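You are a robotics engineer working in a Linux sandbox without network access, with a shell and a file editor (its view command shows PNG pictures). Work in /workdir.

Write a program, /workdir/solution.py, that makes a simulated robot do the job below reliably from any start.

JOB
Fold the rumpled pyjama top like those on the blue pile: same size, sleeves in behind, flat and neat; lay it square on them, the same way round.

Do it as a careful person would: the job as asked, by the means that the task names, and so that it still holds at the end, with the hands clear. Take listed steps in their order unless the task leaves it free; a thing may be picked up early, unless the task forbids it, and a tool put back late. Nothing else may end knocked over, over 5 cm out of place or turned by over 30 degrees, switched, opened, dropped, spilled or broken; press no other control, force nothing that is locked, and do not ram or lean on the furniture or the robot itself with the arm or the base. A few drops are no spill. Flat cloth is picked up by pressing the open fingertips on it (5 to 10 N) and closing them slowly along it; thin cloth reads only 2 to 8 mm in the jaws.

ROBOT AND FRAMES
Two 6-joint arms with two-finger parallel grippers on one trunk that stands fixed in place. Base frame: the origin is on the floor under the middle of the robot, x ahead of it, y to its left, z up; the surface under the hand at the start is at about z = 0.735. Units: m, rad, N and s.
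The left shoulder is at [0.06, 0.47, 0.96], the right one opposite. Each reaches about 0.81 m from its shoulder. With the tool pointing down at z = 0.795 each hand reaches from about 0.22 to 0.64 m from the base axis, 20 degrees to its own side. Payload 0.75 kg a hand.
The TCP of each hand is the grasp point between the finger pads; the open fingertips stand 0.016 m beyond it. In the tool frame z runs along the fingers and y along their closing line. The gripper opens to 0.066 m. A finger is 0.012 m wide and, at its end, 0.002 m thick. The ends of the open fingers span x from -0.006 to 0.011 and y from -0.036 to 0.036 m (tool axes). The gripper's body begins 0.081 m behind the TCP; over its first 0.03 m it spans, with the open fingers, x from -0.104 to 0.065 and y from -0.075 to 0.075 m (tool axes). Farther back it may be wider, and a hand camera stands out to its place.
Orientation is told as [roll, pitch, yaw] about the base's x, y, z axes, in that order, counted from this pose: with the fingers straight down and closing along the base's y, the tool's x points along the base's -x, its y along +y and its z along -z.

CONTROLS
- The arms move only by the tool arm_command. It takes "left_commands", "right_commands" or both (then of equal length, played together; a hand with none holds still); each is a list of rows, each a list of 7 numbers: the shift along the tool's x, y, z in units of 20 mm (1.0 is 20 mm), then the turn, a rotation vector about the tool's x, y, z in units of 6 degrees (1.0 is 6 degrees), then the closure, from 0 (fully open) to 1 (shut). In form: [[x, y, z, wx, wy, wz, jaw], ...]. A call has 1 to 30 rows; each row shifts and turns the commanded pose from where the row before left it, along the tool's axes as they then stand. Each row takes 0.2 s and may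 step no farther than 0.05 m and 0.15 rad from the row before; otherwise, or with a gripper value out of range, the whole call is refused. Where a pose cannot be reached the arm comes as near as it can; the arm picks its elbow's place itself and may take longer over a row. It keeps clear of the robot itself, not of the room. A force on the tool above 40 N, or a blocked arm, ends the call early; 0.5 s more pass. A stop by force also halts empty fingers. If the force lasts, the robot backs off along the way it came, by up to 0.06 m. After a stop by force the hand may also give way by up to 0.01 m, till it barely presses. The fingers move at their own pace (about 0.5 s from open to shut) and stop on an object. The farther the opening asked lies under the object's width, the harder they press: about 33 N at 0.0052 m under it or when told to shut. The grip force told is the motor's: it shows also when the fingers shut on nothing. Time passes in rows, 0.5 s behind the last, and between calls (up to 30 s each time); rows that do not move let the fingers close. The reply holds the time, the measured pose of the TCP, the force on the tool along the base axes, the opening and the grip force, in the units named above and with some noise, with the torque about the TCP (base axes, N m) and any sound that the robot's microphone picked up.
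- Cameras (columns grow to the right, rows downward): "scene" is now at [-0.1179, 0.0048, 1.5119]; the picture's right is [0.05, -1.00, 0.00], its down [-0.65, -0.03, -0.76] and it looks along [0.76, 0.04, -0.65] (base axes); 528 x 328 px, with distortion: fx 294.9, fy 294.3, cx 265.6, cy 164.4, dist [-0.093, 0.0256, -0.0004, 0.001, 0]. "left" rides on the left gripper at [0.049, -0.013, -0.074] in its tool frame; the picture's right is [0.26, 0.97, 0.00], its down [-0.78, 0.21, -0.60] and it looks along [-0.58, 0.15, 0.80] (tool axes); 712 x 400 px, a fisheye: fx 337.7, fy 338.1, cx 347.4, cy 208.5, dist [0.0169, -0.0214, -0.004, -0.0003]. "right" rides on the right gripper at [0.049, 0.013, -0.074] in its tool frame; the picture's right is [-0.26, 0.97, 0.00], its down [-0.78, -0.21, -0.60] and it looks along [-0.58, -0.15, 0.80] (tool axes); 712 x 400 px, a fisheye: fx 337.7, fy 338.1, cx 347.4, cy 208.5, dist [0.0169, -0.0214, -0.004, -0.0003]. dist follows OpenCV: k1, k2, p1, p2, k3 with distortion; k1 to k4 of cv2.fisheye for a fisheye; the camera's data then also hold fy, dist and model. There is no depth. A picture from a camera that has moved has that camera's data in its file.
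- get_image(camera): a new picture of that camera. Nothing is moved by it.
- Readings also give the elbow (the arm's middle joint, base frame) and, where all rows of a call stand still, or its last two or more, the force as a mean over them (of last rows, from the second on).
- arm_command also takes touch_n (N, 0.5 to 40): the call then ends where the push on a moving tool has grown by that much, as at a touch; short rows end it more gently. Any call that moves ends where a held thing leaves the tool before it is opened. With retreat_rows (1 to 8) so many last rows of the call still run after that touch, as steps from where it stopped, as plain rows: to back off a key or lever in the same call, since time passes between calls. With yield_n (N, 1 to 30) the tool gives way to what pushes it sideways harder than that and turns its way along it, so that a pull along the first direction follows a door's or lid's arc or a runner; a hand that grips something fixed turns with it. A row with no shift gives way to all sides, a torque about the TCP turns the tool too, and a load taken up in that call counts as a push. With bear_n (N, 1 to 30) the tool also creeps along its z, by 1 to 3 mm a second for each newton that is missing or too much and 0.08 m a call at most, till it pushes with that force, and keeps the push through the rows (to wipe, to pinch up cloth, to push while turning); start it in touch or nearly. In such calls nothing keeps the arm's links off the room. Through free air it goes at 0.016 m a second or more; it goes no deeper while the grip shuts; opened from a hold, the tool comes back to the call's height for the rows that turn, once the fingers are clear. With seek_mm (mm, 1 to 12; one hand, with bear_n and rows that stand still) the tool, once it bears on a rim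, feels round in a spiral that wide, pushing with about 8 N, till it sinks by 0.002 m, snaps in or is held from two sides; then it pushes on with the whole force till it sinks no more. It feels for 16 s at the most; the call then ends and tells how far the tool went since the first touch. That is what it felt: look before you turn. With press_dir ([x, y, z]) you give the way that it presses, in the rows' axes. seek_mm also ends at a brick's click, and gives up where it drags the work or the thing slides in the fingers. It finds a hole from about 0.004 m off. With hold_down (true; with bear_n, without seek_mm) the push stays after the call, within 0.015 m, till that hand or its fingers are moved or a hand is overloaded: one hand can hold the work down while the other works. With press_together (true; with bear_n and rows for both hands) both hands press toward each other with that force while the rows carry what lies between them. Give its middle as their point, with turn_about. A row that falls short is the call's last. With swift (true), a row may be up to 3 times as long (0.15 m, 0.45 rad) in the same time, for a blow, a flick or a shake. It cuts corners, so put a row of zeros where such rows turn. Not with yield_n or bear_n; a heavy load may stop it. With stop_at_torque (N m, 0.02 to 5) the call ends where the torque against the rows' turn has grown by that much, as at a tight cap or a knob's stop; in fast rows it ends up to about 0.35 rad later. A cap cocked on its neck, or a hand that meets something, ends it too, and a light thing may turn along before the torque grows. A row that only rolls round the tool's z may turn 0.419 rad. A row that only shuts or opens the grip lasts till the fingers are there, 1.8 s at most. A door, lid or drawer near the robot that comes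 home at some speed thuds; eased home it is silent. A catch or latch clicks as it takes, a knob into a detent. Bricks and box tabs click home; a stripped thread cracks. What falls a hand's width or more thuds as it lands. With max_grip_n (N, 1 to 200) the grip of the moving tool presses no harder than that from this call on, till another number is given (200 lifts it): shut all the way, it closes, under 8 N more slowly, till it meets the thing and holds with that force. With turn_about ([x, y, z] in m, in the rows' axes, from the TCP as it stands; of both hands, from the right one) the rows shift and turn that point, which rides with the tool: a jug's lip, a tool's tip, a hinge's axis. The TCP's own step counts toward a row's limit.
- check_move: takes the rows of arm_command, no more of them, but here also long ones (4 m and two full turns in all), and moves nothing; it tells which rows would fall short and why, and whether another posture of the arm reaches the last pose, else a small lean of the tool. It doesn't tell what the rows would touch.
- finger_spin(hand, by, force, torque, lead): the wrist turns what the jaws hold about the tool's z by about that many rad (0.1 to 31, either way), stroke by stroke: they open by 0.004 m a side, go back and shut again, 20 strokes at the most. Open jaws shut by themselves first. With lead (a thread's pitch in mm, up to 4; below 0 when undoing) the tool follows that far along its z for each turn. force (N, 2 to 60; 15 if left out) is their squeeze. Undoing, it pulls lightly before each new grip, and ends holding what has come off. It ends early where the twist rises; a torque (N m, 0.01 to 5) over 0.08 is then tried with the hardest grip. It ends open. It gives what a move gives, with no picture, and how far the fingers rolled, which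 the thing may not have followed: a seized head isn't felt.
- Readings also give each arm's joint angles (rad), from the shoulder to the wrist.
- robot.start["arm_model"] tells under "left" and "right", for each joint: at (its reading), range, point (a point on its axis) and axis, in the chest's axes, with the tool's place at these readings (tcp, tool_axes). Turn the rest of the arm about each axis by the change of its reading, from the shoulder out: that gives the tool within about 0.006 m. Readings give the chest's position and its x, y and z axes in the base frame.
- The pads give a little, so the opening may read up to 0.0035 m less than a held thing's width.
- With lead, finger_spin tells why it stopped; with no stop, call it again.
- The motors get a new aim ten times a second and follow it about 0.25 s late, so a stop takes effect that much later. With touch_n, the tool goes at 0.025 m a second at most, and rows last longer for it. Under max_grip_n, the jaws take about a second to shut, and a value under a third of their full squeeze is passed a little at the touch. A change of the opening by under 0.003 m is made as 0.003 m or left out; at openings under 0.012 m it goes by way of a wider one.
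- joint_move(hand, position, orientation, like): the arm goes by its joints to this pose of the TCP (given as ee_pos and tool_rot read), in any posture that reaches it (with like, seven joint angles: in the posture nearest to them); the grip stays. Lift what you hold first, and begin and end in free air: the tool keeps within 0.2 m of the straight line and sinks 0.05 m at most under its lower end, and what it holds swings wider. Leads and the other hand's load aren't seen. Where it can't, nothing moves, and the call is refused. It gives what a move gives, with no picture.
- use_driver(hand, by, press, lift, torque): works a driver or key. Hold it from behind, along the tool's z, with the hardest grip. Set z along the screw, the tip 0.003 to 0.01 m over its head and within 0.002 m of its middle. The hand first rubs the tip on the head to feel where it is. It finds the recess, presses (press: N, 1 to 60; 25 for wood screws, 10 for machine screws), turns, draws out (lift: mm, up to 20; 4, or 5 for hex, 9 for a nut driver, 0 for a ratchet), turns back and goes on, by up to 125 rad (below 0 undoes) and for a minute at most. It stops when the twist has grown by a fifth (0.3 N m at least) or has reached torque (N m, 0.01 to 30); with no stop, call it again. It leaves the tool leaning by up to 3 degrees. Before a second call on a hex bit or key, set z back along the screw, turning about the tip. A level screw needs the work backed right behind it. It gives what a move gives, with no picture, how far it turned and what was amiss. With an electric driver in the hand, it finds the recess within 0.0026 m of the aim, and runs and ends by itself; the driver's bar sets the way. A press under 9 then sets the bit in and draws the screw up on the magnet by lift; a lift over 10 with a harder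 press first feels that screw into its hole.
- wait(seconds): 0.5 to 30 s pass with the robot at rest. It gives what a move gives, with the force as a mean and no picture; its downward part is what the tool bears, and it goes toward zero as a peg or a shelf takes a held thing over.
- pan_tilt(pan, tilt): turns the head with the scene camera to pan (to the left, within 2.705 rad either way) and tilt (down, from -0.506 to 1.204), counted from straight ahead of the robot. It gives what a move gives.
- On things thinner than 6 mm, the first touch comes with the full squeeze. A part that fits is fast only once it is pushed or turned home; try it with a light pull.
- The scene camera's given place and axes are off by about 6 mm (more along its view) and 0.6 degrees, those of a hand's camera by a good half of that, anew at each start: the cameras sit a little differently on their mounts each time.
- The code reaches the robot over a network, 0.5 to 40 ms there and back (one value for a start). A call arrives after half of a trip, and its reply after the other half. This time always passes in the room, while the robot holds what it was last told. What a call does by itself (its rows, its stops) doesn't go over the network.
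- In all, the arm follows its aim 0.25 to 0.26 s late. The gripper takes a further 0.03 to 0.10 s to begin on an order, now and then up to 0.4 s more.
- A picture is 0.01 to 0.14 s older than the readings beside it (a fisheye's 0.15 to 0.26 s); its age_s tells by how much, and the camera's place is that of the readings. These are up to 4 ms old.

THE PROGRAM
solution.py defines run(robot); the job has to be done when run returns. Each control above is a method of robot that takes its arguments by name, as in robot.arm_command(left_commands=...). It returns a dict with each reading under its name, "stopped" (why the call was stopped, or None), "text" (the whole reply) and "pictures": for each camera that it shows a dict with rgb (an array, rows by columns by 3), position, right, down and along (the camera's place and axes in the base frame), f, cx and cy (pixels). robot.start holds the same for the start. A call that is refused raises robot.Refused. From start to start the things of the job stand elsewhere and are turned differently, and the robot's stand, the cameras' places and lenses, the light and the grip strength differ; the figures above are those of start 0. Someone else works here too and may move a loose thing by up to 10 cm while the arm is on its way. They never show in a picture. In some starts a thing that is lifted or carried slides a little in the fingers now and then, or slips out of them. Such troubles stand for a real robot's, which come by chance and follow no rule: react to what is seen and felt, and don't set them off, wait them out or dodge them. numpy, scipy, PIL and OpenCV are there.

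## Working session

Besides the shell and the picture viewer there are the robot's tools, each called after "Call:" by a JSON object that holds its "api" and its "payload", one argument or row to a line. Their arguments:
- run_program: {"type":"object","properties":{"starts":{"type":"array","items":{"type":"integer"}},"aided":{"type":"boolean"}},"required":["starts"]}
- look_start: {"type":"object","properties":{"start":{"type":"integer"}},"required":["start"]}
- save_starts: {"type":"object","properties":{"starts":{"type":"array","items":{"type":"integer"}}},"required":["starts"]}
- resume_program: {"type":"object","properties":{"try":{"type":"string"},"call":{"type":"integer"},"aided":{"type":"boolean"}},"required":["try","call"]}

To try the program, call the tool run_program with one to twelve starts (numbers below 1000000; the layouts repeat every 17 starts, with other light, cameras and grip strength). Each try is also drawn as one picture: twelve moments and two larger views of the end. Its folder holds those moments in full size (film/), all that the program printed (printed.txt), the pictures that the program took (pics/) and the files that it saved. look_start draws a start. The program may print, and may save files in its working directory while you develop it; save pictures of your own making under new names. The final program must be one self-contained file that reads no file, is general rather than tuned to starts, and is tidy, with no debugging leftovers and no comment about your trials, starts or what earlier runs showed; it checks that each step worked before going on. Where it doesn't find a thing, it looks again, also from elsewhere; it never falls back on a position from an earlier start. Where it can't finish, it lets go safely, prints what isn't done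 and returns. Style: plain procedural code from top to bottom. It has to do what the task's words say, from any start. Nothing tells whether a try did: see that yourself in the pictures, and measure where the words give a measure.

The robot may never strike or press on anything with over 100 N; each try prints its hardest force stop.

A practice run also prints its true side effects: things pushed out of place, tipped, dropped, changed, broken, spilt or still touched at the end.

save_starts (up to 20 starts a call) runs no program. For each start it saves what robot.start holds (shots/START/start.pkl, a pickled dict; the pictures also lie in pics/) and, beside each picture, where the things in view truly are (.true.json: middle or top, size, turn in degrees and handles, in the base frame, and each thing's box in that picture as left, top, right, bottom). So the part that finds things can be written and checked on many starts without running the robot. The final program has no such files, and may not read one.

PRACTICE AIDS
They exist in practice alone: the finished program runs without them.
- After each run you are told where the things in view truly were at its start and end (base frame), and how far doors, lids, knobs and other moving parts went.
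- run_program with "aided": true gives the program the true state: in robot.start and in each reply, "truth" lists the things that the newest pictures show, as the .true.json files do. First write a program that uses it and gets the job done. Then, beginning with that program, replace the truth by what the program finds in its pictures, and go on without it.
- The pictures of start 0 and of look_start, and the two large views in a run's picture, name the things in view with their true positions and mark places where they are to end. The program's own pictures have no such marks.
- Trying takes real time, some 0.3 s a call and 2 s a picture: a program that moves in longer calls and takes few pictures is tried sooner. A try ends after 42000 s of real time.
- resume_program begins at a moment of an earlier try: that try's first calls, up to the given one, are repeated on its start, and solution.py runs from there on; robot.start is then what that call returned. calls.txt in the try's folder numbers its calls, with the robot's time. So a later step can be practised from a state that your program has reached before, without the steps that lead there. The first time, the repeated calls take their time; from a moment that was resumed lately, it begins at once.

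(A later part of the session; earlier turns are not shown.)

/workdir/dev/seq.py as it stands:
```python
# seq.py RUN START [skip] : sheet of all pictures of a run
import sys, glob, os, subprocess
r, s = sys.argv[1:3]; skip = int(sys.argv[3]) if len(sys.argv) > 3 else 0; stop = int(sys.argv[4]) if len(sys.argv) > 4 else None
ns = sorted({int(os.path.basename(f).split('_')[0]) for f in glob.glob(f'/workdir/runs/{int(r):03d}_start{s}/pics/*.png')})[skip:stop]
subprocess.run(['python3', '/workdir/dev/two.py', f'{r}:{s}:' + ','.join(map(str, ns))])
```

View /workdir/pics/a.png

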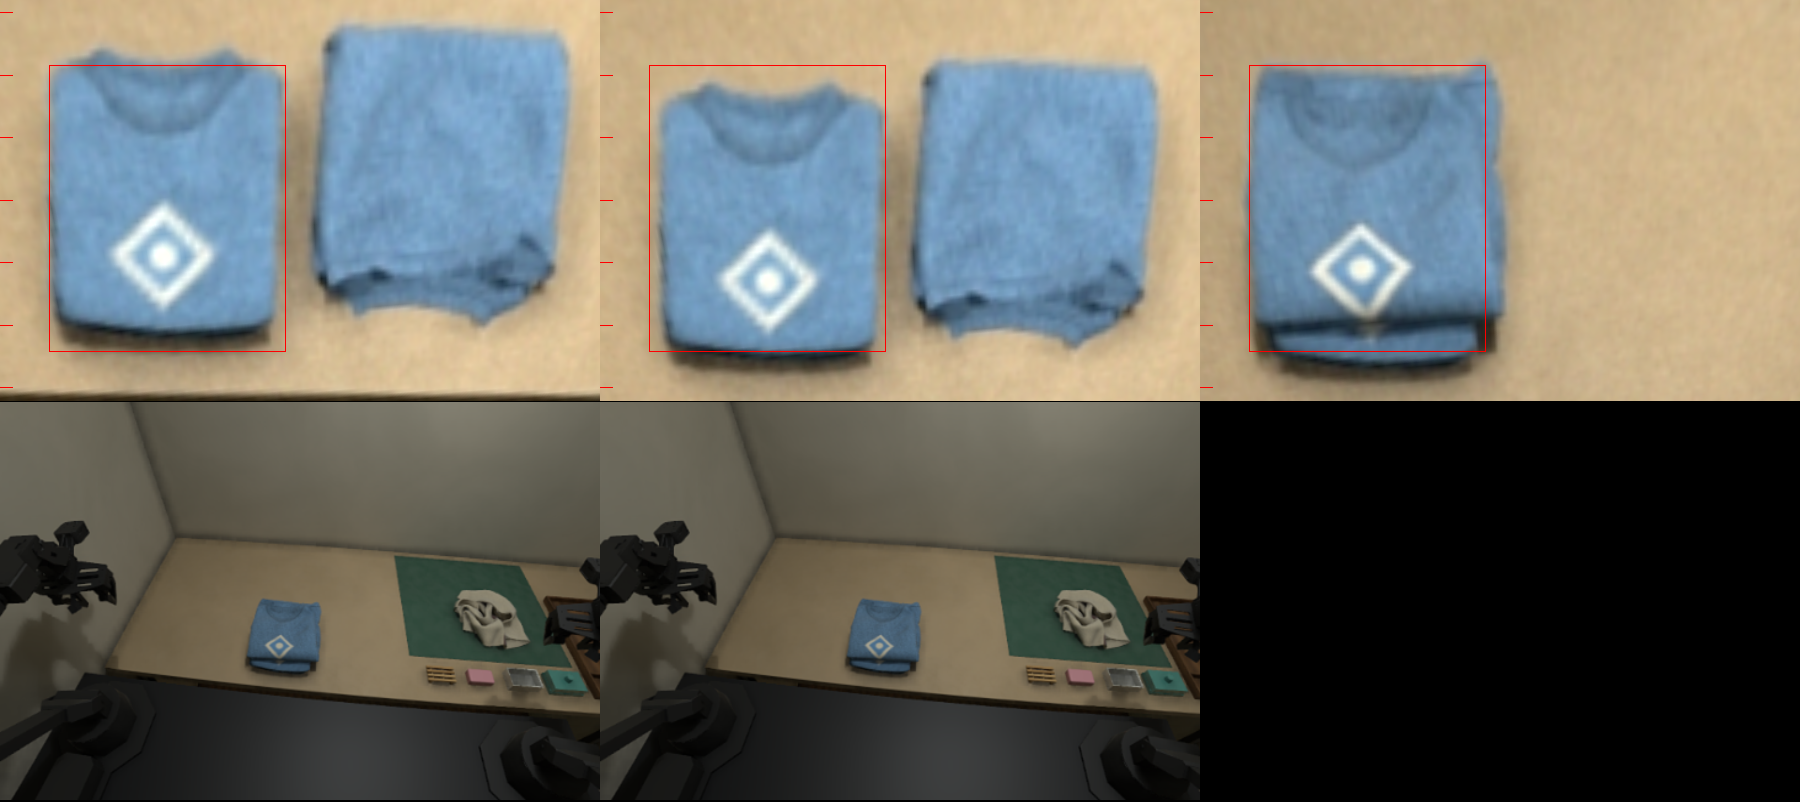

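```bash
cd /workdir/dev; ls -d ../runs/014*; for d in ../runs/014*; do echo == $d; grep -E "take_lowest|sleeve_hand|pick_heap|lowest_from|!!| fit " $d/log.txt | head -24 | sed -E 's/^ *([0-9.]+) +[0-9]+/\1/; s/lowest_from_hand \((left|right), \[[^]]*\],/lfh \1/; s/  */ /g' | cut -c1-110 | awk '/ fit /{c++} c<2'; done
```

```text
../runs/014_start0
../runs/014_start10
../runs/014_start13
../runs/014_start2
../runs/014_start5
../runs/014_start7
== ../runs/014_start0
14.5 < pick_heap () -> left
17.2 < lfh right [0.445 0.075 1.129], 0.100) -> [0.501 0.082 1.103]
18.8 < lfh right [0.501 0.082 1.103], 0.035) -> [0.502 0.082 1.105]
22.1 < take_lowest (left) -> 0.270
29.5 < lfh left [ 0.438 -0.137 1.068], 0.100) -> [ 0.419 -0.133 1.077]
30.7 < lfh left [ 0.419 -0.133 1.077], 0.035) -> [ 0.424 -0.134 1.077]
35.2 < take_lowest (right) -> 0.419
42.9 < lfh right [0.437 0.044 0.974], 0.100) -> [0.433 0.044 1.05 ]
44.3 < lfh right [0.433 0.044 1.05 ], 0.035) -> [0.427 0.043 1.048]
52.1 < lfh right [0.437 0.031 0.98 ], 0.100) -> [0.428 0.031 1.051]
53.5 < lfh right [0.428 0.031 1.051], 0.035) -> [0.41 0.03 1.049]
57.2 < take_lowest (left) -> 0.435
65.4 < lfh left [ 0.441 -0.017 1.118], 0.100) -> [ 0.466 -0.018 1.12 ]
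66.8 < lfh left [ 0.466 -0.018 1.12 ], 0.035) -> [ 0.461 -0.017 1.119]
70.1 < take_lowest (right) -> 0.382
77.2 < lfh right [0.438 0.087 0.972], 0.100) -> None
78.6 < lfh right [0.438 0.087 0.972], 0.035) -> None
86.2 < lfh right [0.438 0.133 0.972], 0.100) -> None
87.6 < lfh right [0.438 0.133 0.972], 0.035) -> None
95.3 < lfh right [0.438 0.128 0.972], 0.100) -> None
96.8 < lfh right [0.438 0.128 0.972], 0.035) -> None
103.0 < take_lowest (left) -> None
114.5 fit 0.18 [ 0.377 -0.165] 218 [1.005 1.001] {'hem-1': 0.0, 'hem1': 0.0, 'nec-1': 1.0, 'nec1': 0.2, 'sho-1
== ../runs/014_start10
18.5 < pick_heap () -> left
20.8 < lfh right [0.442 0.047 1.107], 0.100) -> [0.456 0.048 1.087]
22.2 < lfh right [0.456 0.048 1.087], 0.035) -> [0.465 0.049 1.095]
25.6 < take_lowest (left) -> 0.276
33.6 < lfh left [ 0.434 -0.044 0.973], 0.100) -> [ 0.367 -0.039 1.052]
34.8 < lfh left [ 0.367 -0.039 1.052], 0.035) -> [ 0.354 -0.037 1.051]
38.2 < take_lowest (right) -> 0.455
40.7 < sleeve_hand () -> right
51.6 #31 3 l[0.388 0.175 0.783] e[ 18. -1. -97.] F[-7. 7. 5.] w46.0 q4=-0.0 r[ 0.239 -0.264 0.793] e[ 30. 2. -
55.4 fit 0.60 [ 0.465 -0.219] 296 [0.988 0.894] {'hem-1': 0.0, 'hem1': 0.3, 'nec-1': 0.7, 'nec1': 0.9, 'sho-1'
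== ../runs/014_start13
14.8 < pick_heap () -> left
17.5 < lfh right [0.448 0.076 1.096], 0.100) -> [0.413 0.072 1.103]
18.6 < lfh right [0.413 0.072 1.103], 0.035) -> [0.415 0.072 1.103]
22.5 < take_lowest (left) -> 0.270
30.5 < lfh left [ 0.439 -0.148 1.05 ], 0.100) -> [ 0.399 -0.137 1.057]
31.8 < lfh left [ 0.399 -0.137 1.057], 0.035) -> [ 0.398 -0.137 1.054]
39.6 < lfh left [ 0.439 -0.172 1.05 ], 0.100) -> [ 0.418 -0.166 1.053]
40.9 < lfh left [ 0.418 -0.166 1.053], 0.035) -> [ 0.422 -0.167 1.055]
45.2 < take_lowest (right) -> 0.435
52.9 < lfh right [0.438 0.059 1.038], 0.100) -> [0.377 0.052 1.065]
54.0 < lfh right [0.377 0.052 1.065], 0.035) -> [0.362 0.05 1.063]
61.0 < lfh right [0.438 0.084 1.028], 0.100) -> [0.381 0.075 1.063]
62.1 < lfh right [0.381 0.075 1.063], 0.035) -> [0.383 0.075 1.064]
65.9 < take_lowest (left) -> 0.425
73.7 < lfh left [ 0.44 -0.003 1.08 ], 0.100) -> [ 0.417 -0.003 1.079]
74.8 < lfh left [ 0.417 -0.003 1.079], 0.035) -> [ 0.405 -0.003 1.074]
81.3 < lfh left [ 0.44 -0.04 1.068], 0.100) -> [ 0.419 -0.039 1.075]
82.5 < lfh left [ 0.419 -0.039 1.075], 0.035) -> [ 0.417 -0.039 1.075]
86.7 < take_lowest (right) -> 0.409
93.8 < lfh right [0.439 0.102 1.084], 0.100) -> [0.587 0.13 1.037]
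95.5 < lfh right [0.587 0.13 1.037], 0.035) -> None
103.3 < lfh right [0.438 0.147 1.084], 0.100) -> [0.575 0.183 1.077]
105.5 < lfh right [0.575 0.183 1.077], 0.035) -> None
109.5 < take_lowest (left) -> 0.427
== ../runs/014_start2
14.5 < pick_heap () -> left
17.1 < lfh right [0.445 0.055 1.15 ], 0.100) -> [0.471 0.058 1.148]
18.5 < lfh right [0.471 0.058 1.148], 0.035) -> [0.477 0.058 1.153]
25.3 < lfh right [0.445 0.049 1.148], 0.100) -> [0.461 0.051 1.149]
26.7 < lfh right [0.461 0.051 1.149], 0.035) -> [0.467 0.051 1.153]
29.4 < take_lowest (left) -> 0.211
36.1 < lfh left [ 0.437 -0.042 1.171], 0.100) -> [ 0.494 -0.046 1.142]
37.7 < lfh left [ 0.494 -0.046 1.142], 0.035) -> [ 0.491 -0.046 1.142]
40.2 < take_lowest (right) -> 0.359
47.2 < lfh right [0.438 0.076 1.017], 0.100) -> [0.375 0.067 1.085]
48.4 < lfh right [0.375 0.067 1.085], 0.035) -> [0.375 0.067 1.084]
52.3 < take_lowest (left) -> 0.411
59.3 < lfh left [ 0.438 -0.044 1.038], 0.100) -> [ 0.414 -0.042 1.071]
60.5 < lfh left [ 0.414 -0.042 1.071], 0.035) -> [ 0.403 -0.041 1.068]
64.7 < take_lowest (right) -> 0.434
71.7 < lfh right [0.439 0.034 1.03 ], 0.100) -> [0.421 0.033 1.05 ]
72.9 < lfh right [0.421 0.033 1.05 ], 0.035) -> [0.418 0.032 1.048]
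80.8 < take_lowest (left) -> 0.451
90.4 fit 0.31 [0.356 0.093] 171 [0.965 1. ] {'hem-1': 0.0, 'hem1': 0.0, 'nec-1': 1.0, 'nec1': 0.5, 'sho-1': 1.
== ../runs/014_start5
14.3 < pick_heap () -> left
16.7 < lfh right [0.445 0.049 1.075], 0.100) -> [0.405 0.046 1.124]
18.1 < lfh right [0.405 0.046 1.124], 0.035) -> [0.402 0.045 1.12 ]
21.9 < take_lowest (left) -> 0.256
28.9 < lfh left [ 0.438 -0.103 1.014], 0.100) -> [ 0.433 -0.102 1.038]
30.1 < lfh left [ 0.433 -0.102 1.038], 0.035) -> [ 0.42 -0.1 1.036]
33.3 < take_lowest (right) -> 0.462
35.8 < sleeve_hand () -> right
46.7 fit 0.57 [ 0.491 -0.331] 297 [0.949 0.992] {'hem-1': 0.0, 'hem1': 0.2, 'nec-1': 0.6, 'nec1': 1.0, 'sho-1'
63.5 #43 16 l[0.382 0.103 0.857] e[105. -2. 88.] F[ 4. -8. 1.] w2.6 q4=-0.8 r[ 0.401 -0.251 0.872] e[123. 1. 1
== ../runs/014_start7
18.3 < pick_heap () -> left
21.0 < lfh right [0.448 0.065 1.143], 0.100) -> [0.428 0.062 1.138]
22.3 < lfh right [0.428 0.062 1.138], 0.035) -> [0.423 0.062 1.134]
29.3 < take_lowest (left) -> 0.225
36.0 < lfh left [ 0.436 -0.044 1.069], 0.100) -> [ 0.453 -0.045 1.018]
37.4 < lfh left [ 0.453 -0.045 1.018], 0.035) -> [ 0.436 -0.044 1.028]
40.7 < take_lowest (right) -> 0.476
43.3 < sleeve_hand () -> right
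54.4 fit 0.60 [ 0.557 -0.161] 301 [1.038 0.984] {'hem-1': 0.0, 'hem1': 0.2, 'nec-1': 1.0, 'nec1': 1.0, 'sho-1'
```

```bash
cd /workdir/dev; cat > air.py <<'E'
# air.py RUN : what each holder has when hanging
exec(open('/workdir/dev/tst.py').read())
names=['hemA','hemB','slvA','slvB','nape']
for run in sorted(glob.glob(f'/workdir/runs/{int(sys.argv[1]):03d}_start*')):
    pos={}; w={}; out=[]; last=None
    for l in open(run+'/log.txt'):
        if ' fit ' in l and len(sys.argv)<3: break
        for m in re.finditer(r' ([lr])\[([^\]]*)\] e\[[^\]]*\] F\[[^\]]*\] w(-?[\d.]+)',l):
            pos[m.group(1)]=np.array([float(x) for x in m.group(2).split()]); w[m.group(1)]=float(m.group(3))
        m=re.search(r"pic \['(\w+_scene)'\](.*)",l)
        if m and pos:
            nums=[float(x) for x in re.findall(r'-?\d+\.?\d*',m.group(2))]
            if len(nums)<15: continue
            T=np.array(nums[:15]).reshape(5,3); s=''
            for h in pos:
                if 0.6<w[h]<30:
                    d=np.linalg.norm(T-pos[h],axis=1); s+=f' {h}:{names[d.argmin()]}{d.min()*1000:.0f}(w{w[h]:.0f})'
            if s:
                o=np.argsort(T[:,2])[:2]; top=max(p[2] for h,p in pos.items() if 0.6<w[h]<30)
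                s+=' low '+' '.join(f'{names[k]}{(top-T[k,2])*1000:.0f}' for k in o)
                out.append(m.group(1)[:3]+s)
        m=re.search(r'< (take_lowest|sleeve_hand).*-> (.*)',l)
        if m: out.append('=>'+m.group(2))
    print(run.split('/')[-1],' | '.join(out))
E
python3 air.py 14
```

```text
014_start0 010 l:hemA58(w10) low slvB281 nape123 | =>0.270 | 022 r:slvB29(w2) low hemB443 slvA392 | =>0.419 | 035 l:hemB14(w2) low slvB468 nape406 | 045 l:hemB13(w2) low slvB470 nape406 | =>0.435 | 058 r:slvB51(w2) low hemB399 slvA378 | =>0.382 | 071 l:hemB31(w2) low slvB432 nape374 | 081 l:hemB31(w2) low slvB432 nape379 | 091 l:hemB31(w2) low slvB432 nape378 | =>None
014_start10 010 l:hemA80(w6) low slvB282 nape163 | =>0.276 | 023 r:slvB30(w1) low hemB466 slvA420 | =>0.455 | 033 l:hemB18(w2) r:slvB33(w1) low slvA292 hemA217 | =>right
014_start13 009 l:hemA94(w8) low slvB278 nape155 | =>0.270 | 022 r:slvB30(w1) low hemB459 slvA409 | 032 r:slvB29(w1) low hemB457 slvA410 | =>0.435 | 045 l:hemB17(w2) low slvB448 nape378 | 055 l:hemB17(w2) low slvB449 nape379 | =>0.425 | 068 r:slvB28(w2) low hemB429 slvA397 | 078 r:slvB28(w2) low hemB437 slvA399 | =>0.409 | 091 l:hemB18(w2) low slvB441 nape369 | 101 l:hemB19(w2) low slvB446 nape370 | =>0.427
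014_start2 009 l:hemB123(w7) low slvB243 hemA197 | 018 l:hemB122(w7) low slvB242 hemA191 | =>0.211 | 030 r:hemA41(w2) low slvA374 hemB271 | =>0.359 | 042 l:slvA31(w2) low hemA439 slvB407 | =>0.411 | 055 r:hemA34(w2) low slvA454 nape378 | =>0.434 | 068 l:slvA26(w3) low hemA472 slvB427 | =>0.451
014_start5 010 l:hemA65(w8) low slvB280 nape170 | =>0.256 | 023 r:slvB31(w2) low hemB475 slvA435 | =>0.462 | 033 l:hemB22(w1) r:slvB27(w2) low slvA329 nape214 | =>right
014_start7 010 l:hemB99(w7) low slvB249 hemA189 | =>0.225 | 022 r:slvB32(w4) low hemB458 slvA428 | =>0.476 | 032 l:hemB18(w2) r:slvB32(w4) low slvA302 nape205 | =>right
```

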